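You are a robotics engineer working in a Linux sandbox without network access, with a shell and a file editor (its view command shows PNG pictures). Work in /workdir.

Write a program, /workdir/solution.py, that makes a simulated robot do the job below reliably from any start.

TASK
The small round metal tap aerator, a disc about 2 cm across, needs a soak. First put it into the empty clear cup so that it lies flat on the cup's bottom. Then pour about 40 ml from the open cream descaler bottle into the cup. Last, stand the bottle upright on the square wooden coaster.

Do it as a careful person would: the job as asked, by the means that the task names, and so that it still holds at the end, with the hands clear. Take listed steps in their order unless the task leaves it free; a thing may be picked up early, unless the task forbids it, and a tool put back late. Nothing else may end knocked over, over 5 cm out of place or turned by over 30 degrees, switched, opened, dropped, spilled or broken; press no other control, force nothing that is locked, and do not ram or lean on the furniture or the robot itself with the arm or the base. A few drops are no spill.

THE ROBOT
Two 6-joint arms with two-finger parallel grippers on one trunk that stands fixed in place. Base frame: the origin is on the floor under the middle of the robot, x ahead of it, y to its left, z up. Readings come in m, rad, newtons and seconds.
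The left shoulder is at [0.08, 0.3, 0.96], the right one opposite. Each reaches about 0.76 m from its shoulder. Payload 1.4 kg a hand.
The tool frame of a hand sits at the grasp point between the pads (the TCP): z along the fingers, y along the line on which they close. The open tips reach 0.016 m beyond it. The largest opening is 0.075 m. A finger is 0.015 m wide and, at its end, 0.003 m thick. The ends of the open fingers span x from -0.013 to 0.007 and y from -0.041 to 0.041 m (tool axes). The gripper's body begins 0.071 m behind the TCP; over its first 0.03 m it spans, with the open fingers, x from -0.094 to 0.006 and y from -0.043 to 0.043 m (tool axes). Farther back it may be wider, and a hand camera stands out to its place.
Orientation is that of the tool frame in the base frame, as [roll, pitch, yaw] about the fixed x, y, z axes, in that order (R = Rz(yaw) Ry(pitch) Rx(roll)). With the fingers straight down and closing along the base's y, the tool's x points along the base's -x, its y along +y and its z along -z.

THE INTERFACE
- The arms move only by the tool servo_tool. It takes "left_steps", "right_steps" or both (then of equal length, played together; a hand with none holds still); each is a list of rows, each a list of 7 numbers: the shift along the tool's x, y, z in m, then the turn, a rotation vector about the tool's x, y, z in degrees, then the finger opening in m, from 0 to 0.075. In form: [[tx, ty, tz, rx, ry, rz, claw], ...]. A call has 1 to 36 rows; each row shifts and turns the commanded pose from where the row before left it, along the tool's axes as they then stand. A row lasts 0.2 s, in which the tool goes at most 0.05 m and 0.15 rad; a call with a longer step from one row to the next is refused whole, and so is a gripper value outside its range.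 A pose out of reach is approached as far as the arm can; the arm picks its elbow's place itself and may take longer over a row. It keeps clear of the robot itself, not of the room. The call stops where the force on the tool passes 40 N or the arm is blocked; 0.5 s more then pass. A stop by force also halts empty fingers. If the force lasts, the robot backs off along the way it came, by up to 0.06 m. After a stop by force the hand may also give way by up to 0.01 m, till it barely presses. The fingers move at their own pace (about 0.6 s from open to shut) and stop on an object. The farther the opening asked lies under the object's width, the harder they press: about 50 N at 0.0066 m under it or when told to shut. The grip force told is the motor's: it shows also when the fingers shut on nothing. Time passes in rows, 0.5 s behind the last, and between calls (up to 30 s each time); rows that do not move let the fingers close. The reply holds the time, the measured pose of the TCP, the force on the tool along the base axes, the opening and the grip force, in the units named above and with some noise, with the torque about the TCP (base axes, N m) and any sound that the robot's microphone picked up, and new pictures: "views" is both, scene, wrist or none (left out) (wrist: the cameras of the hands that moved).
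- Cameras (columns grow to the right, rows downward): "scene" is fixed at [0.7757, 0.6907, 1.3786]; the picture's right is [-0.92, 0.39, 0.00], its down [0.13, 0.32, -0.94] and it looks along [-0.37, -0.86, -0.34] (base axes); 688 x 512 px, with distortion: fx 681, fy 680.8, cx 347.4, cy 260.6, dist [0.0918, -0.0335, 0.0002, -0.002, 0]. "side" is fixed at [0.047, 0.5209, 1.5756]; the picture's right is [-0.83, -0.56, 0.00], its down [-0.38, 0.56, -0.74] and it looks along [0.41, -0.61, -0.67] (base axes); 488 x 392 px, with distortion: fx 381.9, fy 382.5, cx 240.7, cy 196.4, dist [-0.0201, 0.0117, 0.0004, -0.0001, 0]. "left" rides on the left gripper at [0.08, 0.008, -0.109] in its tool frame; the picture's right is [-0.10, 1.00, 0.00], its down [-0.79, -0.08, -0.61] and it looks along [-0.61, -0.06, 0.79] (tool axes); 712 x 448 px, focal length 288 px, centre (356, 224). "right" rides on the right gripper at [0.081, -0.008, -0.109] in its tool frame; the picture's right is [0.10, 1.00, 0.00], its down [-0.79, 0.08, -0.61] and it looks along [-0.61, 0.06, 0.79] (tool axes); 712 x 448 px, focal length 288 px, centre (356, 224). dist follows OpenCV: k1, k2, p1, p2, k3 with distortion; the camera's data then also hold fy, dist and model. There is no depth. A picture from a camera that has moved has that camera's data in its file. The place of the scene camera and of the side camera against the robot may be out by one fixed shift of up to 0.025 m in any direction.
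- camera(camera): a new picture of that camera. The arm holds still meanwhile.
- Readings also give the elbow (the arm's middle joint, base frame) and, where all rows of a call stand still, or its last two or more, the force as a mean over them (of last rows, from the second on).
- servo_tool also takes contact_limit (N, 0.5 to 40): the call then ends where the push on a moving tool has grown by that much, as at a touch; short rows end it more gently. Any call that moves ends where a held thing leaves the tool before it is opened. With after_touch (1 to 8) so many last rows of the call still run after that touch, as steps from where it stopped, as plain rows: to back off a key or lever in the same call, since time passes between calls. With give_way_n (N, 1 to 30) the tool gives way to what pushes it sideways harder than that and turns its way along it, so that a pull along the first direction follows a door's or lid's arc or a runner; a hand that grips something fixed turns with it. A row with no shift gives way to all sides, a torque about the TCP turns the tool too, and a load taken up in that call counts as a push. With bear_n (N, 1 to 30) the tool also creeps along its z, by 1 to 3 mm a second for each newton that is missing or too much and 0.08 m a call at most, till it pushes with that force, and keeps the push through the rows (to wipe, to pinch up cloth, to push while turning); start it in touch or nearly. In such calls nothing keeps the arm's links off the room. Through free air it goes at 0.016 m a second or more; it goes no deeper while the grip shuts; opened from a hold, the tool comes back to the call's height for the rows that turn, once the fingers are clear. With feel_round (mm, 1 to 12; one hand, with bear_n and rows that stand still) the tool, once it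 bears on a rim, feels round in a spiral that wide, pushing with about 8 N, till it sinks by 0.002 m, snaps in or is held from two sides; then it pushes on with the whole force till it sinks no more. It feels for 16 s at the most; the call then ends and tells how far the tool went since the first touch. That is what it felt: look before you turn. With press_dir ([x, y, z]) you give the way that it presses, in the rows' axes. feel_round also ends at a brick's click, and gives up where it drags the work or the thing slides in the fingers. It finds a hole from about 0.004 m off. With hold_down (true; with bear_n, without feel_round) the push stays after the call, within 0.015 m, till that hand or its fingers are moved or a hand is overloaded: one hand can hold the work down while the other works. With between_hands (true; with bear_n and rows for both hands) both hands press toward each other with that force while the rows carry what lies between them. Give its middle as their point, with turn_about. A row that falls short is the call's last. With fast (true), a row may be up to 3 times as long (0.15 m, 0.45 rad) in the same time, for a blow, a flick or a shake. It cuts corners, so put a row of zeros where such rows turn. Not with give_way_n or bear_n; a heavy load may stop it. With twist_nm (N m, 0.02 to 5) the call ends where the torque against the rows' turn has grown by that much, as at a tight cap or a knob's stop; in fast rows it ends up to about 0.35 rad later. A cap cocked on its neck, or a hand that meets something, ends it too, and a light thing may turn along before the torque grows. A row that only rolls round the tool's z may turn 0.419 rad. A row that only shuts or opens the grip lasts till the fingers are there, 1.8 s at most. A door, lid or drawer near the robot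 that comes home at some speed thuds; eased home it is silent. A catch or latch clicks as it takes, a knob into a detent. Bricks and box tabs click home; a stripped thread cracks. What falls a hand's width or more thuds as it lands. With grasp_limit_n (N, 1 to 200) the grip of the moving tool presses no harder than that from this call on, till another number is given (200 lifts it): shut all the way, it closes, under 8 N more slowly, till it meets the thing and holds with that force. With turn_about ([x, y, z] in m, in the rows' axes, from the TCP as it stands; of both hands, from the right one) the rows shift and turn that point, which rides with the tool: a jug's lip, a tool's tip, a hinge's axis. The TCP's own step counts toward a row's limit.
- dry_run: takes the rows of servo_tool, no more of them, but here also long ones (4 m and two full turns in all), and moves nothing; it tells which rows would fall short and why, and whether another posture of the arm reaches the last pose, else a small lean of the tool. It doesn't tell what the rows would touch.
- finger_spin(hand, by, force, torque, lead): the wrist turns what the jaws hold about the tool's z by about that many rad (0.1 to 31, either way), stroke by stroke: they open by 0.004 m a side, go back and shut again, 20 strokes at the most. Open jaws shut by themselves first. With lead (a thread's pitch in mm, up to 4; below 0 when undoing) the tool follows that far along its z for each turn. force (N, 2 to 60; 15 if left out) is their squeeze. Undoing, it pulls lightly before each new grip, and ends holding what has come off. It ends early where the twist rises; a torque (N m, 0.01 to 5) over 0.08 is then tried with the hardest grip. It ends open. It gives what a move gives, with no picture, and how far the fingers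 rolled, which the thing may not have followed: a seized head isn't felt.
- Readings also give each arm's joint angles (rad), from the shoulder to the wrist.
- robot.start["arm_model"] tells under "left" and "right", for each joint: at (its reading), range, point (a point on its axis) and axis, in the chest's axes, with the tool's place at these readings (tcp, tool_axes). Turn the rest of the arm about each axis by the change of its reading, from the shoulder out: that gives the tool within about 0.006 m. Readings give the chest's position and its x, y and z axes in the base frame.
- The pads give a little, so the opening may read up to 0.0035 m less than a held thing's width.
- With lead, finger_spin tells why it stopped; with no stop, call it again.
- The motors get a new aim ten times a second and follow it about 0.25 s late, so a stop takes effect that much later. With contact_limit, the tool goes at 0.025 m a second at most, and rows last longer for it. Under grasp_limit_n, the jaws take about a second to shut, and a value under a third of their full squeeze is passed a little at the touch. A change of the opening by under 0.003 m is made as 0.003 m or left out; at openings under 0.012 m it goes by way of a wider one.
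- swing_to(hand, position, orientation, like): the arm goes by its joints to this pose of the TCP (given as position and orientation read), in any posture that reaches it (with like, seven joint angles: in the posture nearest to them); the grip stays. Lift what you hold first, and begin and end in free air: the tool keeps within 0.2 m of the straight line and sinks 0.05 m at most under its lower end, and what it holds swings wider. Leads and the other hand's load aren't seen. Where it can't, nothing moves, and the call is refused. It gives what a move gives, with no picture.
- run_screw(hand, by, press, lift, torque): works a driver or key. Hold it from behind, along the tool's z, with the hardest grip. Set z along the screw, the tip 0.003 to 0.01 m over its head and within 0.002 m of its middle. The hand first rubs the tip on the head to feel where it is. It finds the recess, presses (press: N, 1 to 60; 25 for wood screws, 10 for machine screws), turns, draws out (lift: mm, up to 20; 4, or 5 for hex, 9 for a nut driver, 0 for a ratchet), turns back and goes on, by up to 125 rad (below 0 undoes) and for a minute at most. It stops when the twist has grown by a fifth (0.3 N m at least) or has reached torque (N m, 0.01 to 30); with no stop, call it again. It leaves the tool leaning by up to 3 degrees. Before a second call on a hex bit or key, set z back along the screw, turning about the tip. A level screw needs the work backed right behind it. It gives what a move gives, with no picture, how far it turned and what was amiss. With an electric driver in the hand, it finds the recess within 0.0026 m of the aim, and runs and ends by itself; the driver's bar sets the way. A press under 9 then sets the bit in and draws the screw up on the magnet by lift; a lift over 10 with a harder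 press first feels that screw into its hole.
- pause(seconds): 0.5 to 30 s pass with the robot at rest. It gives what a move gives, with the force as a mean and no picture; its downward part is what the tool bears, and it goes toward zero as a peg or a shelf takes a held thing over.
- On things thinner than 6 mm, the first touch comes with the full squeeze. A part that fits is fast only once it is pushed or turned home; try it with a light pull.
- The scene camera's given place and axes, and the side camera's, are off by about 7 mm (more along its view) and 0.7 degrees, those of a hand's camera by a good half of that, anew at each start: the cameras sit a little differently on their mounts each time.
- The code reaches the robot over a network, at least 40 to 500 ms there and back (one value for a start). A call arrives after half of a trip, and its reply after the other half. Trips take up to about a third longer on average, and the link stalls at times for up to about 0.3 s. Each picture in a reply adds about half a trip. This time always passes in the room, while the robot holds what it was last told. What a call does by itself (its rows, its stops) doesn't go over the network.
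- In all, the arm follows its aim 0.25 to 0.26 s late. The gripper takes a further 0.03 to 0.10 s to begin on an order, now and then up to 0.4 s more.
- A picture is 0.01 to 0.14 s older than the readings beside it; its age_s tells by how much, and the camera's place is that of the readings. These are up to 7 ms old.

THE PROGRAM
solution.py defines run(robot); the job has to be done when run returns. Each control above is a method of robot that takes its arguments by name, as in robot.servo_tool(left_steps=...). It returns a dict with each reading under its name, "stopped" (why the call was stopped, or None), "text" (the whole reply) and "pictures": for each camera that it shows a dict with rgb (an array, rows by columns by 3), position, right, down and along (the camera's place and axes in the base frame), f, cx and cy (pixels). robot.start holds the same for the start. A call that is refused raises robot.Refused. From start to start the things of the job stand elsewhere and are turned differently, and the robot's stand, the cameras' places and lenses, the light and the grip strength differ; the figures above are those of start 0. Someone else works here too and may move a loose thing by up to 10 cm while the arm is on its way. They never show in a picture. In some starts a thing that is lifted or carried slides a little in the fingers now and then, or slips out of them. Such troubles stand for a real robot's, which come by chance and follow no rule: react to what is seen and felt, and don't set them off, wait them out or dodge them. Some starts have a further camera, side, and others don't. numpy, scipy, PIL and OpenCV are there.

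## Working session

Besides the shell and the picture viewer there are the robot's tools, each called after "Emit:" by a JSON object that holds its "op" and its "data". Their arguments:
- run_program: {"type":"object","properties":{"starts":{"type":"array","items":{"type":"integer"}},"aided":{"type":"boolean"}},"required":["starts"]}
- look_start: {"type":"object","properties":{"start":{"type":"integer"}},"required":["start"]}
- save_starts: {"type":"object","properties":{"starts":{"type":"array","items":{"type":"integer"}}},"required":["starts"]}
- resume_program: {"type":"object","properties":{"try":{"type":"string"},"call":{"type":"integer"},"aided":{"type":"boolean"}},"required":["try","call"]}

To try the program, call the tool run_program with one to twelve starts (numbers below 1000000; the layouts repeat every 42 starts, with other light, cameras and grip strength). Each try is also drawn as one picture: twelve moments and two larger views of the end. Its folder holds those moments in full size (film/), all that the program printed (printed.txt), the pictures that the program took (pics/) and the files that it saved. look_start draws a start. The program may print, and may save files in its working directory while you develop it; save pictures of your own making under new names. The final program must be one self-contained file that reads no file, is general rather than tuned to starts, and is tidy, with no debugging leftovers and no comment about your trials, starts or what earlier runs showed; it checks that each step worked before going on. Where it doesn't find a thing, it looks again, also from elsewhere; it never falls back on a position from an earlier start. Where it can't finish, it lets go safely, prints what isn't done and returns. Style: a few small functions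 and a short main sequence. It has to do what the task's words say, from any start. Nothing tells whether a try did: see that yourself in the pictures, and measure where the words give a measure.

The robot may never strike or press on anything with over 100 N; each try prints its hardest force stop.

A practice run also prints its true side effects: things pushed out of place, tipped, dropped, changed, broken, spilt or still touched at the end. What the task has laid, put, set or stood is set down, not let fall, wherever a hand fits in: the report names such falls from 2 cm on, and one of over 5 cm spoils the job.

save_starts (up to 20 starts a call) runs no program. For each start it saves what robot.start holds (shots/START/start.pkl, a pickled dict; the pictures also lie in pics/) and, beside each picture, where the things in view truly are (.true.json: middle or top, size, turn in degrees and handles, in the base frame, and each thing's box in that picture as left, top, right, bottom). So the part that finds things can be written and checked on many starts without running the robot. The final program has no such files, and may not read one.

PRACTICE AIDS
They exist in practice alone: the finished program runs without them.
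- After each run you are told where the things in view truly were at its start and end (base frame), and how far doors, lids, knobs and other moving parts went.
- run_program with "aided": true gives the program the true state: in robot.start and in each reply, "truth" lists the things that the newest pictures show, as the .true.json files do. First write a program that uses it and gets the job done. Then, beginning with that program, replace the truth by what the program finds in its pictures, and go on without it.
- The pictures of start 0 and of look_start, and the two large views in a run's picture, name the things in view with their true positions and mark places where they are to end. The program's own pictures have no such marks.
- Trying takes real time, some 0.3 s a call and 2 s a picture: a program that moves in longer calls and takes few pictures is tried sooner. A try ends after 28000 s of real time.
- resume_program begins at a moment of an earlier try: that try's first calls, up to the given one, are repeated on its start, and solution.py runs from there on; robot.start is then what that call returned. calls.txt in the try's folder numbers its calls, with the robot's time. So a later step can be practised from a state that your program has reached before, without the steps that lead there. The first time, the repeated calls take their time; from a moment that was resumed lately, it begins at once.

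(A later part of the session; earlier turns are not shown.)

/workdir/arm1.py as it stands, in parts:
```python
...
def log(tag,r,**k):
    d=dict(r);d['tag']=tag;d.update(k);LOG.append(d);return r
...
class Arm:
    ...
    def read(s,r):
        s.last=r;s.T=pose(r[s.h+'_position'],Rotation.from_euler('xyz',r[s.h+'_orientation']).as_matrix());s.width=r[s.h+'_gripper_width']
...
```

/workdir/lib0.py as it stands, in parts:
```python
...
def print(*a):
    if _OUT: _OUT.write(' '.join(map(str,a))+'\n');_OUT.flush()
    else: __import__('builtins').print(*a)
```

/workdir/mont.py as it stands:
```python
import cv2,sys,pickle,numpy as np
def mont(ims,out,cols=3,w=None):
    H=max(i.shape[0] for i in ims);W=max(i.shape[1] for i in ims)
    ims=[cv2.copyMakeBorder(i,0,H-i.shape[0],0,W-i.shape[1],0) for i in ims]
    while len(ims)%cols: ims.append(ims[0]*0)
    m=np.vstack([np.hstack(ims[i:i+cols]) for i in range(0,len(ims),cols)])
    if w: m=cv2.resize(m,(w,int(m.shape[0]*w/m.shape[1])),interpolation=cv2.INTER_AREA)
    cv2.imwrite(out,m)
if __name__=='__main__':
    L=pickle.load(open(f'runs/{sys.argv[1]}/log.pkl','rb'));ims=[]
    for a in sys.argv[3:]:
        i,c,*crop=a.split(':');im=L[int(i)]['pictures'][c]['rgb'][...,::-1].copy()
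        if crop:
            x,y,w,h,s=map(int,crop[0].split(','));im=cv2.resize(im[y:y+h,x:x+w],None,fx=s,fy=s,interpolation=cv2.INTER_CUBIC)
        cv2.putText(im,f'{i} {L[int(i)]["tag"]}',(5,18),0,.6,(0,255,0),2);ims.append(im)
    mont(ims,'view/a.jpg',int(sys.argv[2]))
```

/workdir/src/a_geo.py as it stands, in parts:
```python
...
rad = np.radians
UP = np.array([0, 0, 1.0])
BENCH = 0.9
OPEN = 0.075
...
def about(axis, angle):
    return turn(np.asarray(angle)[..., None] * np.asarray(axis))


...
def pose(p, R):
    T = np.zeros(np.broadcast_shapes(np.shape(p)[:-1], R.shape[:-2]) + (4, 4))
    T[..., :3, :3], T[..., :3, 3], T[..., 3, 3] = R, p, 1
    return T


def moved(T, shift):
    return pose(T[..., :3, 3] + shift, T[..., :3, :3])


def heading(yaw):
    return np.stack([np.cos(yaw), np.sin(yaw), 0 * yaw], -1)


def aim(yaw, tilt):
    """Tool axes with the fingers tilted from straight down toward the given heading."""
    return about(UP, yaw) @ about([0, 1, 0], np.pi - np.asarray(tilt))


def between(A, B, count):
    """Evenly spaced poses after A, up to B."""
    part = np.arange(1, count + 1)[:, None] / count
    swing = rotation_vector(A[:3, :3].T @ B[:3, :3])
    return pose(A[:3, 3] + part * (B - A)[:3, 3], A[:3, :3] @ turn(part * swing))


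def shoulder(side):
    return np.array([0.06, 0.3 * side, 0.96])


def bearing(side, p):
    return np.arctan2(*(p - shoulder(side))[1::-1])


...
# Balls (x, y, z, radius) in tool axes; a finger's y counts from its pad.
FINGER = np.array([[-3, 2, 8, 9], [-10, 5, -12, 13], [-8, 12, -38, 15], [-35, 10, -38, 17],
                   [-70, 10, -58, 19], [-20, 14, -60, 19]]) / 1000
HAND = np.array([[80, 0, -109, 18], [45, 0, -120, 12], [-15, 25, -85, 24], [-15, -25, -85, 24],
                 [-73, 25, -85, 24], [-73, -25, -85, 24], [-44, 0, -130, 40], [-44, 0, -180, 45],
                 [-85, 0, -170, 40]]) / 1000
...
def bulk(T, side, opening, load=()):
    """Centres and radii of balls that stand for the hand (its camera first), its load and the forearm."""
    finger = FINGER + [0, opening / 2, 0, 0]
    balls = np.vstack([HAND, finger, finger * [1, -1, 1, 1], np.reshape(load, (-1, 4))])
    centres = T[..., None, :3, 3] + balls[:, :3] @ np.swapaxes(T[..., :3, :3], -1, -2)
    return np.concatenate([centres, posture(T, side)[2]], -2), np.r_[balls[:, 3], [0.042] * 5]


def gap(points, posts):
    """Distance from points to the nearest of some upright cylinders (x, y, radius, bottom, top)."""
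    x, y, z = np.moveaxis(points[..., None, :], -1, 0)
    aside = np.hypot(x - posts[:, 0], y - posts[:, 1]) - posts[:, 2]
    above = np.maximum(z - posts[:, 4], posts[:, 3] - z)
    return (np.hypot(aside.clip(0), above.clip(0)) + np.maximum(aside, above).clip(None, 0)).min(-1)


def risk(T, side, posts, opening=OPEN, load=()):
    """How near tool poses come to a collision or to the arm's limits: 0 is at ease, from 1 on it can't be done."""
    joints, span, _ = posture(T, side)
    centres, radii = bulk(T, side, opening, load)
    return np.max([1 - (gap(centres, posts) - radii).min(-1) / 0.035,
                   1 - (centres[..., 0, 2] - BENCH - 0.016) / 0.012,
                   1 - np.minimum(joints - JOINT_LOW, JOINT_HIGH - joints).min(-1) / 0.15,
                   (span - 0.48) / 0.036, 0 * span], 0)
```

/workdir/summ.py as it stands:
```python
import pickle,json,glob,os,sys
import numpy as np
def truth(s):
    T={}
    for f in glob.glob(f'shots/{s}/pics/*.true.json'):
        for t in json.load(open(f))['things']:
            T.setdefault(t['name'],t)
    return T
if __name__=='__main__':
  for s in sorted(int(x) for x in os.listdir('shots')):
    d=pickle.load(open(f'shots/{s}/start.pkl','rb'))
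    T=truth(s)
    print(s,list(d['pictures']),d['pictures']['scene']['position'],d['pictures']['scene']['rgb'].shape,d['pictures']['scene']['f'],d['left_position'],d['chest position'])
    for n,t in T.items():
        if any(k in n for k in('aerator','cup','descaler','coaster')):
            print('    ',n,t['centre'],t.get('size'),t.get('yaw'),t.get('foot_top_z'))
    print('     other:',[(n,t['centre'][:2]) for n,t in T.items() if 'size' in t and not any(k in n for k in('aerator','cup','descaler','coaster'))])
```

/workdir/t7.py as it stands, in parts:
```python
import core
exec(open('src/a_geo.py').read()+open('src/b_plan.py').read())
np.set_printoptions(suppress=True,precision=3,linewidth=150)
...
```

```bash
cd /workdir && python3 - <<'E'
s=open('src/a_geo.py').read()
s=s.replace("""    above = np.maximum(z - posts[:, 4], posts[:, 3] - z)
    return (np.hypot(aside.clip(0), above.clip(0)) + np.maximum(aside, above).clip(None, 0)).min(-1)""","""    above = 2 * (np.maximum(z - posts[:, 4], posts[:, 3] - z) - radii[:, None])
    return np.maximum(aside, above).min((-1, -2))""")
s=s.replace('''def gap(points, posts):
    """Distance from points to the nearest of some upright cylinders (x, y, radius, bottom, top)."""
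    x, y, z = np.moveaxis(points[..., None, :], -1, 0)
    aside = np.hypot(x - posts[:, 0], y - posts[:, 1]) - posts[:, 2]
''','''def gap(centres, radii, posts):
    """The least room between balls and upright posts (x, y, radius, bottom, top); height counts double."""
    x, y, z = np.moveaxis(centres[..., None, :], -1, 0)
    aside = np.hypot(x - posts[:, 0], y - posts[:, 1]) - posts[:, 2] - radii[:, None]
''')
s=s.replace("1 - (gap(centres, posts) - radii).min(-1) / 0.035","1 - gap(centres, radii, posts) / 0.035").replace("BENCH - 0.016) / 0.012","BENCH - 0.014) / 0.02")
s=s.replace("[[-3, 2, 8, 9], [-10, 5, -12, 13], [-8, 12, -38, 15], [-35, 10, -38, 17],\n                   [-70, 10, -58, 19], [-20, 14, -60, 19]]","[[-3, 1, 8, 8], [-8, 2, -12, 11], [-6, 8, -38, 13], [-32, 6, -38, 14],\n                   [-70, 8, -58, 17], [-15, 12, -60, 17]]")
open('src/a_geo.py','w').write(s)
E
cat > src/b_plan.py <<'E'


# ---------------------------------------------------------------- planning

# The room that each thing takes, as posts (radius, bottom, top) over its foot.
ROOM = {'aerator': [(0.011, 0, 0.012)], 'cup': [(0.03, 0, 0.06)], 'bottle': [(0.03, 0, 0.105), (0.019, 0, 0.13)],
        'coaster': [(0.055, 0, 0.012)], 'pad': [(0.045, 0, 0.012), (0.028, 0, 0.055)], 'cap': [(0.021, 0, 0.02)],
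        'sprayer': [(0.062, 0, 0.17), (0.035, 0, 0.26), (0.11, 0.19, 0.21)]}
# Ways to hold a thing: tilts of the fingers, the TCP's height over the foot and its distance short of the axis.
Hold = namedtuple('Hold', 'tilts height short opening squeeze')
PINCH = Hold(np.arange(20, 56, 2.5), 0.019, 0.007, 0.045, 20)
OVER_CUP = Hold(np.arange(20, 73, 4), 0.066, 0.005, 0.03, 20)
NECK = Hold(np.arange(60, 97, 4), 0.122, 0.006, 0.065, 40)
BODY = Hold(np.arange(62, 79, 4), np.array([0.07, 0.07, 0.072, 0.078, 0.085]), 0.004, OPEN, 40)
RELAY = {'aerator': PINCH, 'bottle': NECK}
YAWS = rad(np.arange(-60, 61, 7.5))
Plan = namedtuple('Plan', 'risk side take put')
Pour = namedtuple('Pour', 'risk yaw swing')


def obstacles(places, *without):
    trunk = [0, 0, 0.1, 0, 1.0]
    return np.array([trunk] + [[*p[:2], r, p[2] + low, p[2] + high] for name, p in places.items()
                               if name not in without for r, low, high in ROOM[name]])


def as_posts(centres, radii):
    z = centres[..., 2]
    return np.stack([centres[..., 0], centres[..., 1], radii + 0 * z, z - radii, z + radii], -1).reshape(-1, 5)


def backed_off(T, distance=0.07):
    return moved(T, -distance * T[..., :3, 2])


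def bottle_balls(grip):
    return [[*(grip @ [0, 0, z, 1])[:3], 0.03] for z in (0.025, 0.06, 0.1)]


def target_in(cup, side):
    """The point of the cup to aim at: its middle, or a little nearer where the arm is at full stretch."""
    distance = np.hypot(*(cup - shoulder(side))[:2])
    return cup - np.interp(distance, [0.67, 0.71], [0, 0.008]) * heading(bearing(side, cup))


def holds(side, foot, hold, posts):
    """For each tilt, the best tool pose to hold a thing that stands at foot, and the risk of going there."""
    yaws = bearing(side, foot) + YAWS
    T = pose(foot + np.reshape(hold.height, (-1, 1, 1)) * UP - hold.short * heading(yaws),
             aim(yaws, rad(hold.tilts)[:, None]))
    way = np.stack([backed_off(T, distance) for distance in (0, 0.035, 0.07)])
    risks = risk(way, side, posts, hold.opening).max(0) + 0.1 * YAWS ** 2
    return T[np.arange(len(T)), risks.argmin(1)], risks.min(1)


def pour_poses(cup, grip, yaw, swing, tips):
    """Tool poses that tip the bottle, held at grip in tool axes, toward yaw + swing with its lip over the cup."""
    way = heading(yaw + swing)
    tipped = about(np.cross(UP, way), rad(tips))
    height = np.interp(tips, [0, 30, 55, 65, 75, 85], [0.17, 0.14, 0.106, 0.098, 0.092, 0.09])
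    lip = cup + height[..., None] * UP - np.interp(tips, [0, 30, 55], [0.075, 0.045, 0.012])[..., None] * way
    foot = lip - (tipped @ (0.017 * way + 0.13 * UP)[..., None])[..., 0]
    return pose(foot, tipped @ about(UP, yaw)) @ np.linalg.inv(grip)


def grip_on(foot, T):
    """The pose in tool axes of an upright thing at foot, facing the way that the fingers point."""
    return np.linalg.inv(T) @ pose(foot, about(UP, np.arctan2(T[1, 2], T[0, 2])))


def plan_pour(places, side, grip):
    """The best way to tip the held bottle; the more it tips forward, the farther the stream is from the fingers."""
    cup = target_in(places['cup'], side)
    yaw, swing = np.array(list(product(bearing(side, cup) + YAWS, rad([-70, -60, -50, 50, 60, 70])))).T
    T = pour_poses(cup, grip, yaw, swing, np.array([0, 30, 55, 75, 95.0])[:, None])
    risks = risk(T, side, obstacles(places, 'cup', 'bottle', 'aerator'), 0.06, bottle_balls(grip)).max(0)
    risks += 0.4 * (abs(swing) - rad(50)) + 0.1 * (swing * side > 0) + 0.02 * abs(yaw - bearing(side, cup))
    best = risks.argmin()
    return Pour(risks[best], yaw[best], swing[best])


def plan_carry(places, name, hold, goal, *without):
    """The best hand and poses to take a thing and stand it at goal."""
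    plans = []
    for side in (1, -1):
        take, taking = holds(side, places[name], hold, obstacles(places, name))
        put, putting = holds(side, goal, hold, obstacles(places, name, *without))
        risks = np.maximum(taking, putting)
        best = (risks + 0.002 * hold.tilts).argmin()
        plans.append(Plan(risks[best], side, take[best], put[best]))
    return min(plans, key=lambda plan: plan.risk)


def plan_insertion(places):
    """The best hand and poses to take the aerator and let it go, nearly level, in the cup."""
    plans = []
    for side in (1, -1):
        take, taking = holds(side, places['aerator'], PINCH, obstacles(places, 'aerator'))
        put, putting = holds(side, target_in(places['cup'], side), OVER_CUP, obstacles(places, 'aerator', 'cup'))
        slant = ((PINCH.tilts[:, None] - OVER_CUP.tilts) / 22) ** 2
        risks = (taking[:, None] ** 3 + putting ** 3 + slant ** 1.5) ** (1 / 3)
        i, j = np.unravel_index((risks + 0.01 * abs(PINCH.tilts - 30)[:, None]).argmin(), risks.shape)
        plans.append(Plan(risks[i, j], side, take[i], put[j]))
    return min(plans, key=lambda plan: plan.risk)


def plan_pouring(places):
    """The best hand and pose to take the bottle for the pour, and if it can, to stand it on the coaster."""
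    plans = []
    for side in (1, -1):
        take, taking = holds(side, places['bottle'], BODY, obstacles(places, 'bottle'))
        put, putting = holds(side, places['coaster'] + 0.012 * UP, BODY, obstacles(places, 'bottle', 'coaster'))
        for i in np.flatnonzero(taking < 1.2):
            pouring = plan_pour(places, side, grip_on(places['bottle'], take[i])).risk
            total = (taking[i] ** 3 + pouring ** 3 + min(putting[i], 0.7) ** 3 + 0.05 * abs(i - 1.5) ** 2) ** (1 / 3)
            plans.append(Plan(total, side, take[i], put[i]))
    return min(plans, key=lambda plan: plan.risk, default=Plan(3, 0, None, None))


def plan_standing(places):
    return plan_carry(places, 'bottle', NECK, places['coaster'] + 0.012 * UP, 'coaster')


def free_spots(places, name):
    """Places on the bare bench among the known things, well clear of each."""
    hull = cv2.convexHull(np.float32([p[:2] for p in places.values()]))
    spots = np.array([[x, y, BENCH] for x, y in product(np.arange(0.36, 0.8, 0.03), np.arange(-0.36, 0.36, 0.03))
                      if cv2.pointPolygonTest(hull, (x, y), True) > 0])
    return spots[gap(spots[:, None], np.array([ROOM[name][0][0]]), obstacles(places, name)) > 0.03]


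def plan_relay(places, stages):
    """The aerator's or bottle's move to a free spot that most eases the stages, or None if none is worth it."""
    def trouble(layout):
        return sum(min(stage(layout).risk, 3) ** 3 for stage in stages)

    best, least = None, trouble(places) - 0.4
    for name in set(RELAY) & set(places):
        carries = [(plan_carry(places, name, RELAY[name], spot), spot) for spot in free_spots(places, name)[::2]]
        for plan, spot in carries:
            cost = plan.risk ** 3 / 2 + np.linalg.norm(spot - places[name]) / 2
            if plan.risk < 1.05 and cost < least:
                cost += trouble({**places, name: spot})
                if cost < least:
                    best, least = (name, spot, plan), cost
    return best


def plan_watch(places, side, posts):
    """A pose from which this hand's camera sees the cup from the side, past its own shut fingers."""
    cup = places['cup']
    way, aside, distance = np.array(list(product(np.arange(-3.1, 3.1, 0.2), [-0.45, 0.45], [0.2, 0.24, 0.28, 0.33]))).T
    eye = cup - distance[:, None] * heading(way) + (0.03 + 0.33 * distance[:, None]) * UP
    R = aim(way + aside, rad(48))
    T = pose(eye - R @ HAND[0, :3], R)
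    sight = eye + np.linspace(0.1, 0.8, 8)[:, None, None] * (cup + 0.025 * UP - eye)
    blocked = 1 - gap(np.swapaxes(sight, 0, 1), np.linspace(0, 0.025, 8), posts) / 0.02
    hand, radii = bulk(T, side, 0)
    risks = np.max([risk(T, side, obstacles(places, 'bottle'), 0), 1.5 - gap(hand, radii, posts) / 0.06, blocked], 0)
    best = (risks + 3 * distance + 0.1 * abs(way + aside - bearing(side, cup))).argmin()
    return Plan(risks[best], side, None, T[best])


def plan_way(start, goal, side, posts, opening, load):
    """Poses to pass from start to goal: each end is raised and drawn back as far as is best."""
    def detours(T):
        back = -heading(bearing(side, T[:3, 3]))
        return [moved(T, up * UP + far * back) for up, far in product([0, 0.04, 0.09, 0.15], [0, 0.06, 0.14])]

    def cost(A, B):
        risks = risk(between(A, B, 12), side, posts, opening, load)
        return (risks ** 4).mean() + risks.max() ** 4 + np.linalg.norm((B - A)[:3, 3])

    outs = [(cost(start, A), A) for A in detours(start)]
    ins = [(cost(goal, B), B) for B in detours(goal)]
    _, A, B = min(((a + b + cost(A, B), A, B) for (a, A), (b, B) in product(outs, ins)), key=lambda way: way[0])
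    return [A, B, goal]
E
cat > t8.py <<'E'
import sys,time
exec(open('src/a_geo.py').read()+open('src/b_plan.py').read())
from summ import truth
KEY={'aerator':'tap aerator','cup':'dosing cup','bottle':'descaler bottle','coaster':'split wooden coaster','pad':'paint pad','sprayer':'pressure sprayer'}
def world(s):
    T=truth(s);W={k:np.r_[T[n]['centre'][:2],.9] for k,n in KEY.items() if n in T};W['cap']=W['pad']+[.27,-.24,0] if 'descaler cap' not in T else np.r_[T['descaler cap']['centre'][:2],.9];return W
def yt(T): return '%d/%d'%(np.degrees(np.arctan2(T[1,2],T[0,2])),np.degrees(np.arccos(-T[2,2])))
if __name__=='__main__':
  for s in (map(int,sys.argv[1:]) if sys.argv[1:] else range(32)):
    W=world(s);o='%2d'%s;t0=time.time()
    for stages in([plan_insertion,plan_pouring],[plan_pouring]):
        for k in range(3):
            p=stages[0](W)
            if p.risk<.8: break
            r=plan_relay(W,stages)
            if r is None: break
            o+=' [%.2f: %s by %d to %s %.2f]'%(p.risk,r[0],r[2].side,r[1][:2].round(2),r[2].risk);W[r[0]]=r[1]
        p=stages[0](W);o+=' %s %s %.2f %s %s'%(stages[0].__name__[5:8],'LR'[p.side<0],p.risk,yt(p.take),yt(p.put));W.pop('aerator',0)
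    g=grip_on(W['bottle'],p.take);q=plan_pour(W,p.side,g);o+=' pour %.2f %d %d'%(q.risk,np.degrees(q.yaw),np.degrees(q.swing))
    T=pour_poses(target_in(W['cup'],p.side),g,q.yaw,q.swing,np.array([0,30,55,75,95.]))
    w=plan_watch(W,-p.side,np.vstack([as_posts(*bulk(T[2:],p.side,.06,bottle_balls(g))),obstacles(W,'cup','bottle')]))
    o+=' watch %.2f %s %.2f'%(w.risk,yt(w.put),np.linalg.norm((w.put@[.08,0,-.109,1])[:2]-W['cup'][:2]))
    o+=' coa %.2f'%holds(p.side,W['coaster']+.012*UP,BODY,obstacles(W,'bottle','coaster'))[1].min()
    print(o,'%.0fs'%(time.time()-t0),flush=True)
E
python3 t8.py
```

```text
 0 ins L 0.03 -41/47 -25/48 pou R 0.25 -16/70 -20/70 pour 0.15 24 70 watch 0.69 -48/48 0.24 coa 0.03 0s
 1 ins R 0.33 7/47 17/48 pou R 0.24 18/70 -1/70 pour 0.09 70 59 watch 0.07 -48/48 0.28 coa 0.00 0s
 2 ins L 0.65 -76/25 -42/32 pou R 0.23 -42/66 4/66 pour 0.02 76 50 watch 0.07 -37/48 0.28 coa 0.00 0s
 3 ins L 0.77 -26/35 -21/35 pou L 0.65 -8/74 -41/74 pour 0.10 -21 50 watch 0.69 60/48 0.24 coa 0.00 0s
 4 ins L 0.07 -1/42 -24/44 pou R 0.60 20/74 28/74 pour 0.01 83 50 watch 0.07 -25/48 0.28 coa 0.00 0s
 5 ins L 0.71 -15/25 -25/23 pou R 0.39 16/66 -18/66 pour 0.01 64 50 watch 0.07 -48/48 0.28 coa 0.01 0s
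 6 ins R 0.74 23/45 23/52 pou R 0.43 -30/66 12/66 pour 0.14 23 70 watch 0.91 -37/48 0.33 coa 0.00 0s
 7 ins R 0.04 14/47 28/48 pou R 0.33 -18/70 -15/70 pour 0.11 5 -50 watch 0.98 -60/48 0.20 coa 0.08 0s
 8 ins L 0.50 -10/50 -12/59 [0.98: bottle by -1 to [0.69 0.03] 0.00] pou L 0.30 -30/70 -32/70 pour 0.24 -5 70 watch 1.90 54/48 0.28 coa 0.00 2s
 9 ins L 0.87 -20/50 -24/68 pou R 0.91 19/78 19/78 pour 0.72 39 70 watch 0.20 -25/48 0.33 coa 0.00 5s
10 ins R 0.03 37/47 26/48 [0.90: bottle by 1 to [0.63 0.09] 0.00] pou R 0.24 34/70 13/70 pour 0.11 -3 -50 watch 1.29 31/48 0.33 coa 0.00 1s
11 ins L 0.02 -1/32 -39/31 pou L 0.23 -49/70 -50/70 pour 0.00 -39 -50 watch 0.98 83/48 0.20 coa 0.00 0s
12 ins L 0.63 15/52 -35/52 pou R 0.39 20/66 15/66 pour 0.10 22 -50 watch 0.62 -60/48 0.24 coa 0.00 0s
13 ins R 0.02 40/27 24/27 pou R 0.24 -6/66 13/66 pour 0.10 24 -50 watch 0.62 -60/48 0.24 coa 0.00 0s
14 ins L 0.66 -16/29 -21/27 pou L 0.26 -11/70 -40/70 pour 0.10 -21 50 watch 0.62 60/48 0.24 coa 0.00 0s
15 ins L 0.22 -23/47 -6/52 [1.07: bottle by -1 to [ 0.66 -0.06] 0.00] pou L 0.25 -30/70 -43/70 pour 0.11 -36 -59 watch 0.97 25/48 0.33 coa 0.00 1s
16 [1.15: aerator by 1 to [0.57 0.03] 0.66] ins L 0.76 2/50 -8/64 pou L 0.72 -36/78 -49/78 pour 0.19 -30 -70 watch 0.86 25/48 0.28 coa 0.00 5s
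17 ins L 0.65 -1/50 -25/48 pou R 0.26 23/66 15/66 pour 0.11 7 -50 watch 0.96 -60/48 0.20 coa 0.00 0s
18 ins L 0.07 -20/42 -2/44 pou L 0.23 -28/66 -42/66 pour 0.01 -39 -50 watch 0.85 37/47 0.33 coa 0.00 0s
19 ins L 0.54 22/50 -9/59 pou L 0.69 -26/74 -40/74 pour 0.24 -1 70 watch 1.88 54/48 0.33 coa 0.34 0s
20 [1.30: bottle by 1 to [0.69 0.03] 0.00] ins L 0.77 11/52 -12/52 pou L 0.34 -23/70 -35/70 pour 0.11 17 50 watch 1.39 54/48 0.33 coa 0.00 1s
21 [1.51: aerator by 1 to [0.6  0.06] 0.72] [1.31: bottle by -1 to [ 0.75 -0.15] 0.00] ins R 0.80 33/50 19/64 pou R 0.75 -2/74 -11/74 pour 0.63 27 70 watch 0.78 -25/48 0.33 coa 0.01 4s
22 ins L 0.69 -16/29 -23/40 pou R 0.25 17/70 0/70 pour 0.14 34 70 watch 0.41 -48/48 0.24 coa 0.00 0s
23 ins L 0.80 -31/35 -26/35 pou R 0.39 16/66 20/66 pour 0.11 8 -50 watch 0.83 -71/48 0.20 coa 0.00 1s
24 [0.90: bottle by -1 to [ 0.69 -0.06] 0.09] ins L 0.90 -16/54 -28/56 pou R 0.27 -1/70 15/70 pour 0.11 13 -50 watch 0.86 -60/48 0.20 coa 0.00 6s
25 ins L 0.50 3/50 -27/47 [3.00: bottle by -1 to [ 0.72 -0.15] 0.80] pou R 0.24 12/70 24/70 pour 0.12 61 50 watch 0.07 -48/48 0.28 coa 0.00 1s
26 ins L 0.01 3/40 -30/40 pou R 0.44 21/70 25/70 pour 0.11 22 -50 watch 0.62 -60/48 0.24 coa 0.00 0s
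27 ins L 0.24 -62/40 -19/40 pou L 0.23 -35/70 -44/70 pour 0.02 -64 -50 watch 0.02 37/47 0.28 coa 0.00 0s
28 ins L 0.45 5/47 -21/52 pou R 0.56 -5/74 21/74 pour 0.38 39 70 watch 0.32 -25/48 0.33 coa 0.00 0s
29 ins R 0.03 20/47 20/48 pou R 0.23 -39/66 -4/66 pour 0.01 50 50 watch 0.36 -37/48 0.33 coa 0.00 0s
30 ins R 0.69 81/47 9/52 pou R 0.23 15/66 -6/66 pour 0.08 39 59 watch 0.42 -37/48 0.33 coa 0.00 0s
31 ins L 0.59 -3/50 -22/56 [0.84: bottle by -1 to [ 0.66 -0.06] 0.00] pou L 0.43 -38/70 -41/70 pour 0.24 -22 70 watch 1.97 -20/48 0.20 coa 0.00 1s
```

```bash
cd /workdir && python3 - <<'E'
s=open('src/b_plan.py').read()
a=s.index('def plan_pour(');b=s.index('def plan_carry')
s=s[:a]+'''def pours(places, side, grip):
    """Ways to tip the held bottle, best first; the more it tips forward, the farther the stream is from the fingers."""
    cup = target_in(places['cup'], side)
    yaw, swing = np.array(list(product(bearing(side, cup) + YAWS, rad([-70, -60, -50, 50, 60, 70])))).T
    T = pour_poses(cup, grip, yaw, swing, np.array([0, 30, 55, 75, 95.0])[:, None])
    risks = risk(T, side, obstacles(places, 'cup', 'bottle', 'aerator'), 0.06, bottle_balls(grip)).max(0)
    risks += 0.4 * (abs(swing) - rad(50)) + 0.02 * abs(yaw - bearing(side, cup))
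    return [Pour(risks[i], yaw[i], swing[i], T[2:, i]) for i in risks.argsort()]


'''+s[b:]
s=s.replace("'risk yaw swing')","'risk yaw swing poses')").replace("plan_pour(places, side, grip_on(places['bottle'], take[i])).risk","pours(places, side, grip_on(places['bottle'], take[i]))[0].risk")
a=s.index('def plan_watch(');b=s.index('def plan_way')
s=s[:a]+'''def plan_watch(places, side, other):
    """A pose, clear of the other arm, from which this hand's camera sees the cup past its own shut fingers."""
    cup = places['cup']
    way, aside, distance = np.array(list(product(bearing(side, cup) + np.arange(-1.2, 1.3, 0.15), [-0.45, 0.45],
                                                 [0.2, 0.24, 0.28, 0.33, 0.4]))).T
    eye = cup - distance[:, None] * heading(way) + (0.03 + 0.33 * distance[:, None]) * UP
    R = aim(way + aside, rad(48))
    T = pose(eye - R @ HAND[0, :3], R)
    part = np.linspace(0.2, 0.85, 8)
    sight = eye[:, None] + part[:, None] * (cup + 0.025 * UP - eye)[:, None]
    risks = np.max([risk(T, side, obstacles(places, 'bottle'), 0), 1.5 - gap(*bulk(T, side, 0), other) / 0.06,
                    1 - gap(sight, 0.02 * part, np.vstack([other, obstacles(places, 'cup', 'bottle')])) / 0.02], 0)
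    risks = risks ** 2 + 2.5 * (distance - 0.2)
    return Plan(risks.min(), side, None, T[risks.argmin()])


def plan_watched_pour(places, side, grip):
    """The pour and the other hand's place to watch it from that go best together."""
    pairs = [(pour, plan_watch(places, -side, as_posts(*bulk(pour.poses, side, 0.06, bottle_balls(grip)))))
             for pour in pours(places, side, grip)[:30]]
    return min(pairs, key=lambda pair: pair[0].risk ** 2 + pair[0].risk / 3 + pair[1].risk)


'''+s[b:]
open('src/b_plan.py','w').write(s)
s=open('t8.py').read()
a=s.index("    g=grip_on");b=s.index("    o+=' watch")
s=s[:a]+"    g=grip_on(W['bottle'],p.take);q,w=plan_watched_pour(W,p.side,g);o+=' pour %.2f %d %d'%(q.risk,np.degrees(q.yaw),np.degrees(q.swing))\n"+s[b:]
open('t8.py','w').write(s)
E
python3 t8.py | sed 's/^\(..\).* pou /\1 /'
```

```text
 0 R 0.24 -16/70 -20/70 pour 0.15 24 70 watch 0.28 -42/48 0.28 coa 0.03 1s
 1 R 0.23 18/70 -1/70 pour 0.09 70 59 watch 0.17 -43/48 0.24 coa 0.00 1s
 2 R 0.23 -42/66 4/66 pour 0.00 31 -50 watch 0.13 -59/48 0.24 coa 0.00 1s
 3 L 0.65 -8/74 -41/74 pour 0.08 -43 59 watch 0.14 50/48 0.24 coa 0.00 1s
 4 R 0.60 20/74 28/74 pour 0.01 30 -50 watch 0.11 -67/48 0.24 coa 0.00 1s
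 5 R 0.39 16/66 -18/66 pour 0.07 42 -59 watch 0.11 -60/48 0.24 coa 0.01 1s
 6 R 0.43 -30/66 12/66 pour 0.14 23 70 watch 0.60 -39/48 0.28 coa 0.00 1s
 7 R 0.33 -18/70 -15/70 pour 0.12 43 50 watch 0.22 -56/48 0.28 coa 0.08 1s
 8 L 0.25 -30/70 -32/70 pour 0.43 -35 -59 watch 0.50 9/48 0.40 coa 0.00 2s
 9 R 0.91 19/78 19/78 pour 0.72 39 70 watch 0.33 -24/48 0.33 coa 0.00 5s
10 R 0.23 34/70 13/70 pour 0.19 49 59 watch 0.20 -39/48 0.28 coa 0.00 1s
11 L 0.23 -49/70 -50/70 pour 0.08 -54 59 watch 0.15 35/48 0.24 coa 0.00 1s
12 R 0.39 20/66 15/66 pour 0.00 22 -50 watch 0.17 -61/48 0.24 coa 0.00 1s
13 R 0.23 -6/66 13/66 pour 0.08 39 -59 watch 0.12 -61/48 0.24 coa 0.00 1s
14 L 0.26 -11/70 -40/70 pour 0.08 -36 59 watch 0.16 51/48 0.24 coa 0.00 1s
15 L 0.24 -30/70 -43/70 pour 0.11 -36 -59 watch 0.50 10/48 0.40 coa 0.00 2s
16 L 0.72 -36/78 -49/78 pour 0.20 -38 -70 watch 0.33 18/48 0.28 coa 0.00 6s
17 R 0.26 23/66 15/66 pour 0.16 59 70 watch 0.13 -51/48 0.24 coa 0.00 1s
18 L 0.23 -28/66 -42/66 pour 0.01 -39 -50 watch 0.50 15/48 0.40 coa 0.00 1s
19 L 0.69 -26/74 -40/74 pour 0.90 -24 -59 watch 0.56 19/48 0.40 coa 0.34 1s
20 L 0.34 -23/70 -35/70 pour 0.31 -49 -59 watch 0.35 21/48 0.33 coa 0.00 2s
21 R 0.75 -2/74 -11/74 pour 0.63 27 70 watch 0.57 -19/48 0.33 coa 0.01 5s
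22 R 0.25 17/70 0/70 pour 0.14 49 70 watch 0.18 -40/48 0.24 coa 0.00 1s
23 R 0.39 16/66 20/66 pour 0.14 53 -70 watch 0.10 -60/48 0.24 coa 0.00 2s
24 R 0.26 -1/70 15/70 pour 0.07 35 -59 watch 0.15 -54/48 0.24 coa 0.00 8s
25 R 0.23 12/70 24/70 pour 0.12 61 50 watch 0.20 -44/48 0.28 coa 0.00 2s
26 R 0.44 21/70 25/70 pour 0.07 44 -59 watch 0.10 -64/48 0.24 coa 0.00 1s
27 L 0.23 -35/66 -44/66 pour 0.08 -57 -59 watch 0.20 38/48 0.28 coa 0.00 1s
28 R 0.56 -5/74 21/74 pour 0.38 39 70 watch 0.21 -30/48 0.28 coa 0.00 1s
29 R 0.23 -39/66 -4/66 pour 0.12 50 59 watch 0.27 -34/48 0.28 coa 0.00 1s
30 R 0.23 15/66 -6/66 pour 0.08 47 59 watch 0.25 -39/48 0.28 coa 0.00 1s
31 L 0.41 -38/70 -41/70 pour 0.51 -44 -70 watch 0.28 21/48 0.28 coa 0.00 1s
```

```bash
cd /workdir && cat > t9.py <<'E'
import pickle,numpy as np
from core import *
L=pickle.load(open('runs/010_start16/log.pkl','rb'))
def TT(r,h): return pose(r[h+'_position'],Rotation.from_euler('xyz',r[h+'_orientation']).as_matrix())
for r in L:
    if 'left' in r.get('pictures',{}) and 'left_position' in r:
        T=TT(r,'left');print(r['tag'],T[:3,:3].T@(r['pictures']['left']['position']-T[:3,3]),end=';')
r=L[24];pic=r['pictures']['left'];T=TT(r,'left');A=np.array([pic[k] for k in('right','down','along')])@T[:3,:3];e=T[:3,:3].T@(pic['position']-T[:3,3])
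def back(u,v,ax,val):
    d=np.array([((u+.5)/3+150-356)/288.3,((v+.5)/3+160-224)/288.3,1])@A;return e+d*(val-e[ax])/d[ax]
print()
for dy in(.002,.0025):
  print('R in',[back(u,v,1,.0375+dy) for u,v in((853,68),(851,110),(905,490))]);print('L in',[back(u,v,1,-.0375+dy) for u,v in((402,107),(420,160),(416,620))])
print('R out',[back(u,v,0,.005) for u,v in((862,65),(872,70),(945,160),(1195,345),(1235,395),(1335,530))])
print('L out',[back(u,v,0,.005) for u,v in((395,103),(388,110),(322,205),(62,470),(17,528))])
E
python3 t9.py
```

```text
start [ 0.0792  0.0075 -0.1101];over [ 0.0789  0.0079 -0.1092];grip [ 0.079   0.0081 -0.1091];lift [ 0.0792  0.0079 -0.1091];carry [ 0.0793  0.0078 -0.1094];down [ 0.0791  0.0082 -0.1091];open [ 0.079   0.0083 -0.1092];away [ 0.0792  0.0078 -0.109 ];
R in [array([0.0048, 0.0395, 0.0154]), array([-0.0028,  0.0395,  0.0145]), array([-0.0385,  0.0395, -0.0346])]
L in [array([ 0.0054, -0.0355,  0.014 ]), array([-0.0065, -0.0355,  0.0153]), array([-0.0501, -0.0355, -0.0447])]
R in [array([0.0036, 0.04  , 0.0174]), array([-0.0041,  0.04  ,  0.0165]), array([-0.0404,  0.04  , -0.0334])]
L in [array([ 0.0062, -0.035 ,  0.0126]), array([-0.0055, -0.035 ,  0.0138]), array([-0.0486, -0.035 , -0.0455])]
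R out [array([0.005 , 0.041 , 0.0158]), array([0.005 , 0.0422, 0.0139]), array([ 0.005 ,  0.0463, -0.0117]), array([ 0.005 ,  0.0618, -0.0471]), array([ 0.005 ,  0.0622, -0.0537]), array([ 0.005 ,  0.0626, -0.0683])]
L out [array([ 0.005 , -0.0372,  0.0161]), array([ 0.005, -0.038,  0.014]), array([ 0.005 , -0.0424, -0.011 ]), array([ 0.005 , -0.0588, -0.0544]), array([ 0.005, -0.06 , -0.061])]
```

```bash
cd /workdir && cat > src/c_vis.py <<'E'


# ---------------------------------------------------------------- seeing

# Round things by their profile (radius, height).
PROFILES = {'aerator': [(0.011, 0), (0.011, 0.012)], 'cup': [(0.025, 0), (0.03, 0.06)],
            'bottle': [(0.026, 0), (0.03, 0.006), (0.03, 0.09), (0.018, 0.115), (0.018, 0.13)]}
# The outline of a finger as its hand's camera sees it, in tool axes, with y counted from the pad.
FINGER_EDGE = np.array([[-45, 0, -40], [-5, 0, 15], [5, 1, 15.5], [5, 6.8, -11], [5, 21.5, -50]]) / 1000


class View:
    """A picture together with its camera."""

    def __init__(self, picture):
        self.axes = np.array([picture[key] for key in ('right', 'down', 'along')])
        self.eye = np.array(picture['position'])
        self.focal = np.array([picture['f'], picture.get('fy', picture['f'])])
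        self.centre = np.array([picture['cx'], picture['cy']]) - 0.5
        self.lens = picture.get('dist', np.zeros(4))[:4]
        self.light = np.log(picture['rgb'].astype(np.float32) + 20)
        self.free = np.ones(self.light.shape[:2], np.float32)
        self.cache = {}

    def project(self, points):
        local = (points - self.eye) @ self.axes.T
        x, y = np.moveaxis(local[..., :2] / local[..., 2:].clip(1e-3), -1, 0)
        if np.any(self.lens):
            k1, k2, p1, p2 = self.lens
            r = np.minimum(x * x + y * y, 1)
            k = 1 + k1 * r + k2 * r * r
            x, y = x * k + 2 * p1 * x * y + p2 * (r + 2 * x * x), y * k + p1 * (r + 2 * y * y) + 2 * p2 * x * y
        return (np.stack([x, y], -1) * self.focal + self.centre).clip(-9000, 9000).astype(np.float32)

    def hide(self, points):
        """Leave out the part of the picture that a convex body with these corners covers."""
        hull = cv2.convexHull(self.project(np.reshape(points, (-1, 3))).astype(np.int32))
        cv2.fillPoly(self.free, [hull], 0)
        cv2.polylines(self.free, [hull], True, 0, 5)

    def slopes(self, blur):
        """The gradients of brightness and of greyness, which tells most things from the orange wood."""
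        if blur not in self.cache:
            tones = np.dstack([self.light.mean(2), 2 * (self.light[..., 2] - self.light[..., 0])])
            self.cache[blur] = np.dstack([ndimage.gaussian_filter(tones, (blur, blur, 0), order) * blur * 40
                                          for order in ((0, 1, 0), (1, 0, 0))])
        return self.cache[blur]

    def edges(self, pixels, blur):
        """For each piece of some polylines: the gradients across and along it, and whether it is in sight."""
        step, middle = np.diff(pixels, axis=1), (pixels[:, 1:] + pixels[:, :-1]) / 2
        length = np.linalg.norm(step, axis=-1, keepdims=True)
        x, y = np.split(step / (length + 1e-6), 2, -1)
        dx, dy = np.split(sample(self.slopes(blur), middle), 2, -1)
        return dx * y - dy * x, dx * x + dy * y, sample(self.free, middle) * np.minimum(length[..., 0], 1)


def sample(image, pixels):
    return np.concatenate([cv2.remap(image, part, None, cv2.INTER_LINEAR)
                           for part in np.array_split(pixels, len(pixels) // 30000 + 1)])


def subdivide(line, pieces):
    line = np.asarray(line)
    along = np.r_[0, np.linalg.norm(np.diff(line, axis=0), axis=1).cumsum()]
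    return np.stack([np.interp(np.linspace(0, along[-1], pieces + 1), along, values) for values in line.T], -1)


def outline(name, foot, eye):
    """The outline of upright round things seen from eye, and after it the near half of their top's edge."""
    profile = np.array(PROFILES[name])
    r, z = subdivide(profile, int(np.clip(profile[-1, 1] * 200, 4, 20))).T
    toward = eye - foot
    far = np.hypot(toward[:, :1], toward[:, 1:2])
    edge = np.arccos(np.clip((r + np.gradient(r, z) * (toward[:, 2:] - z)) / far, -1, 1))
    arc = np.linspace(-1, 1, 13)[1:]
    angle = np.hstack([-edge[:, ::-1], edge[:, :1] * arc, edge[:, 1:], np.pi + (np.pi - edge[:, -1:]) * arc,
                       edge[:, -1:] * arc])
    r, z = (np.r_[v[::-1], [v[0]] * 12, v[1:], [v[-1]] * 24] for v in (r, z))
    return foot[:, None] + r[:, None] * heading(angle + np.arctan2(toward[:, 1:2], toward[:, :1])) + z[:, None] * UP


def strength(across, along, seen):
    """How well edges in the picture follow some polylines."""
    each = np.log1p((across ** 2).sum(-1)) - np.log1p((along ** 2).sum(-1))
    return (each * seen).sum(1) / (seen.sum(1) + 0.15 * seen.shape[1])


def climb(score, start, steps, rounds=7):
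    """Search on ever finer grids about start, along the given steps, for the best score."""
    grid = np.array(list(product(*[[0, -1, 1] if len(steps) > 3 else [0, -1, 1, -2, 2]] * len(steps)))) @ steps
    for scale in 0.7 ** np.arange(rounds):
        tries = start + scale * grid
        scores = score(tries)
        start = tries[scores.argmax()]
    return start, scores.max()


def camera_offset(shots):
    """How far a hand's camera sits from where it is said to, in its own axes, by the look of the open fingers."""
    def score(offsets, blur):
        total = 0
        for (view, T), flip in product(shots, (1, -1)):
            edge = (subdivide(FINGER_EDGE, 60) + [0, OPEN / 2, 0]) * [1, flip, 1] @ T[:3, :3].T + T[:3, 3]
            total += strength(*view.edges(view.project(edge - (offsets @ view.axes)[:, None]), blur))
        return total / len(shots) / 2

    grid = np.array(list(product(*[np.arange(-0.011, 0.012, 0.001)] * 2, np.arange(-0.012, 0.013, 0.002))))
    return climb(lambda offsets: score(offsets, 1), grid[score(grid, 2).argmax()], 0.0005 * np.eye(3))
E
cat > lib.py <<'E'
exec(''.join(open(f'/workdir/src/{n}.py').read() for n in('a_geo','b_plan','c_vis')))
import pickle,sys,time,glob,os
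from mont import mont
np.set_printoptions(suppress=True,precision=4,linewidth=200)
KEY={'aerator':'tap aerator','cup':'dosing cup','bottle':'descaler bottle','coaster':'split wooden coaster','pad':'paint pad','sprayer':'pressure sprayer','cap':'descaler cap'}
def TT(r,h): return pose(np.array(r[h+'_position']),Rotation.from_euler('xyz',r[h+'_orientation']).as_matrix())
def rgb(v): return np.clip(np.exp(v.light)-20+.5,0,255).astype(np.uint8)[...,::-1].copy()
def crop(v,lines,size=300,pad=.35,cols=((0,255,0),(255,0,0),(0,0,255)),text=''):
    uv=np.concatenate(lines);lo,hi=uv.min(0),uv.max(0);c=(lo+hi)/2;w=max((hi-lo).max()*(1+2*pad),30);s=size/w
    M=np.float32([[s,0,size/2-s*c[0]],[0,s,size/2-s*c[1]]]);im=cv2.warpAffine(rgb(v),M,(size,size),flags=cv2.INTER_CUBIC)
    for l,col in zip(lines,list(cols)*9):
        for p in l@M[:,:2].T+M[:,2]: cv2.circle(im,(int(p[0]*16),int(p[1]*16)),14,col,-1,cv2.LINE_AA,4)
    cv2.putText(im,text,(3,14),0,.45,(0,0,0),3);cv2.putText(im,text,(3,14),0,.45,(255,255,255),1);return im
E
cat > t10.py <<'E'
from lib import *
O=[];ims=[]
for s in range(32):
    r=pickle.load(open(f'shots/{s}/start.pkl','rb'))
    for h in('left','right'):
        v=View(r['pictures'][h]);T=TT(r,h);o,sc=camera_offset([(v,T)]);O.append([*o*1e3,sc])
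        if s<6: ims.append(crop(v,[v.project((subdivide(FINGER_EDGE,40)+[0,OPEN/2,0])*[1,f,1]@T[:3,:3].T+T[:3,3]-o@v.axes) for f in(1,-1)],400,.02,text='%d %s %.1f'%(s,(o*1e3).round(1),sc)))
O=np.array(O);print(O.round(1).T);print(O[::2].mean(0),O[1::2].mean(0),O.std(0));mont(ims,'view/a.jpg',4)
E
time python3 t10.py
```

```text
[[ -6.3  -0.8  -0.8   1.9   0.5   0.4   2.1   0.7   1.2  -5.1   0.   -2.5   0.5   0.7   2.6  -2.    3.7  -2.4   2.9   4.1  -0.5   3.   -2.6  -4.1   2.2   4.5   3.9  -0.9   5.9   2.7   1.8  -1.8
   -1.2   5.4   3.7  -0.6  -0.5  -1.5   1.8   4.3  -3.3   5.3   2.    3.   -1.8  -3.4   2.9   3.5  -0.8   0.    2.8  -1.1  -1.    0.4  -1.6   2.5  -1.2   0.   -5.6   1.8  -1.4   2.7  -0.6  -2.1]
 [ -2.5   8.1   6.1  -0.7   2.5   3.    0.6   0.4   4.8   8.   -1.3  -1.1   3.2   0.4  -0.6  -1.6  -1.7   0.3   3.7   1.3   2.7   0.9  -1.4  -2.9   4.3   0.5  -2.2   2.2   1.   -1.2   2.6  -1.6
    1.    3.3  -0.9   5.2  -1.6   3.7  -4.2   1.4  -0.6   0.8   0.2  -3.2   3.2   1.5  -1.1   0.3   1.3   4.3   2.4   3.3   4.3   0.   -0.4  -2.   -2.7  -0.2  -0.4   2.3   2.1   0.1   5.4   2.7]
 [  4.8   0.8   1.4  -0.8   6.6 -11.6  -3.1  -0.8   0.9  -4.9   5.8   1.2   8.2   3.6  -5.   -1.8   3.3   2.4   0.7   4.9   3.9   5.5  -0.9  -6.6  -0.7 -10.7   0.6  -4.6  -1.9   1.1   0.6  -3.7
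   -0.1   6.5   4.6  -6.4   7.4  -3.    1.8   1.   -5.5   2.5  -6.7   1.5   1.   -2.6   9.3   8.8   0.7  -0.1   3.6  -3.8   9.1   4.7   8.9  -3.3   0.8  -3.8   0.6   3.2   7.5   3.6  11.2   8.5]
 [  3.3   3.4   3.6   3.7   3.3   3.6   3.4   3.4   3.3   3.3   3.4   3.7   3.3   3.4   3.1   3.1   3.3   3.5   3.4   3.2   3.2   3.6   3.7   3.8   3.5   3.6   3.2   3.4   3.3   3.2   3.4   3.6
    3.5   3.5   3.4   3.3   3.6   3.5   3.4   3.1   3.4   3.    3.4   3.5   3.3   3.2   3.2   3.5   3.4   3.6   3.3   3.4   3.2   3.2   3.3   3.    3.4   3.2   3.4   3.4   3.5   3.3   3.6   3.3]]
[0.3533 0.9329 2.4835 3.371 ] [ 0.5844  1.2311 -0.2712  3.3896] [2.7247 2.6336 4.9029 0.1659]
real	0m13.553s
user	0m13.108s
sys	0m0.961s
```

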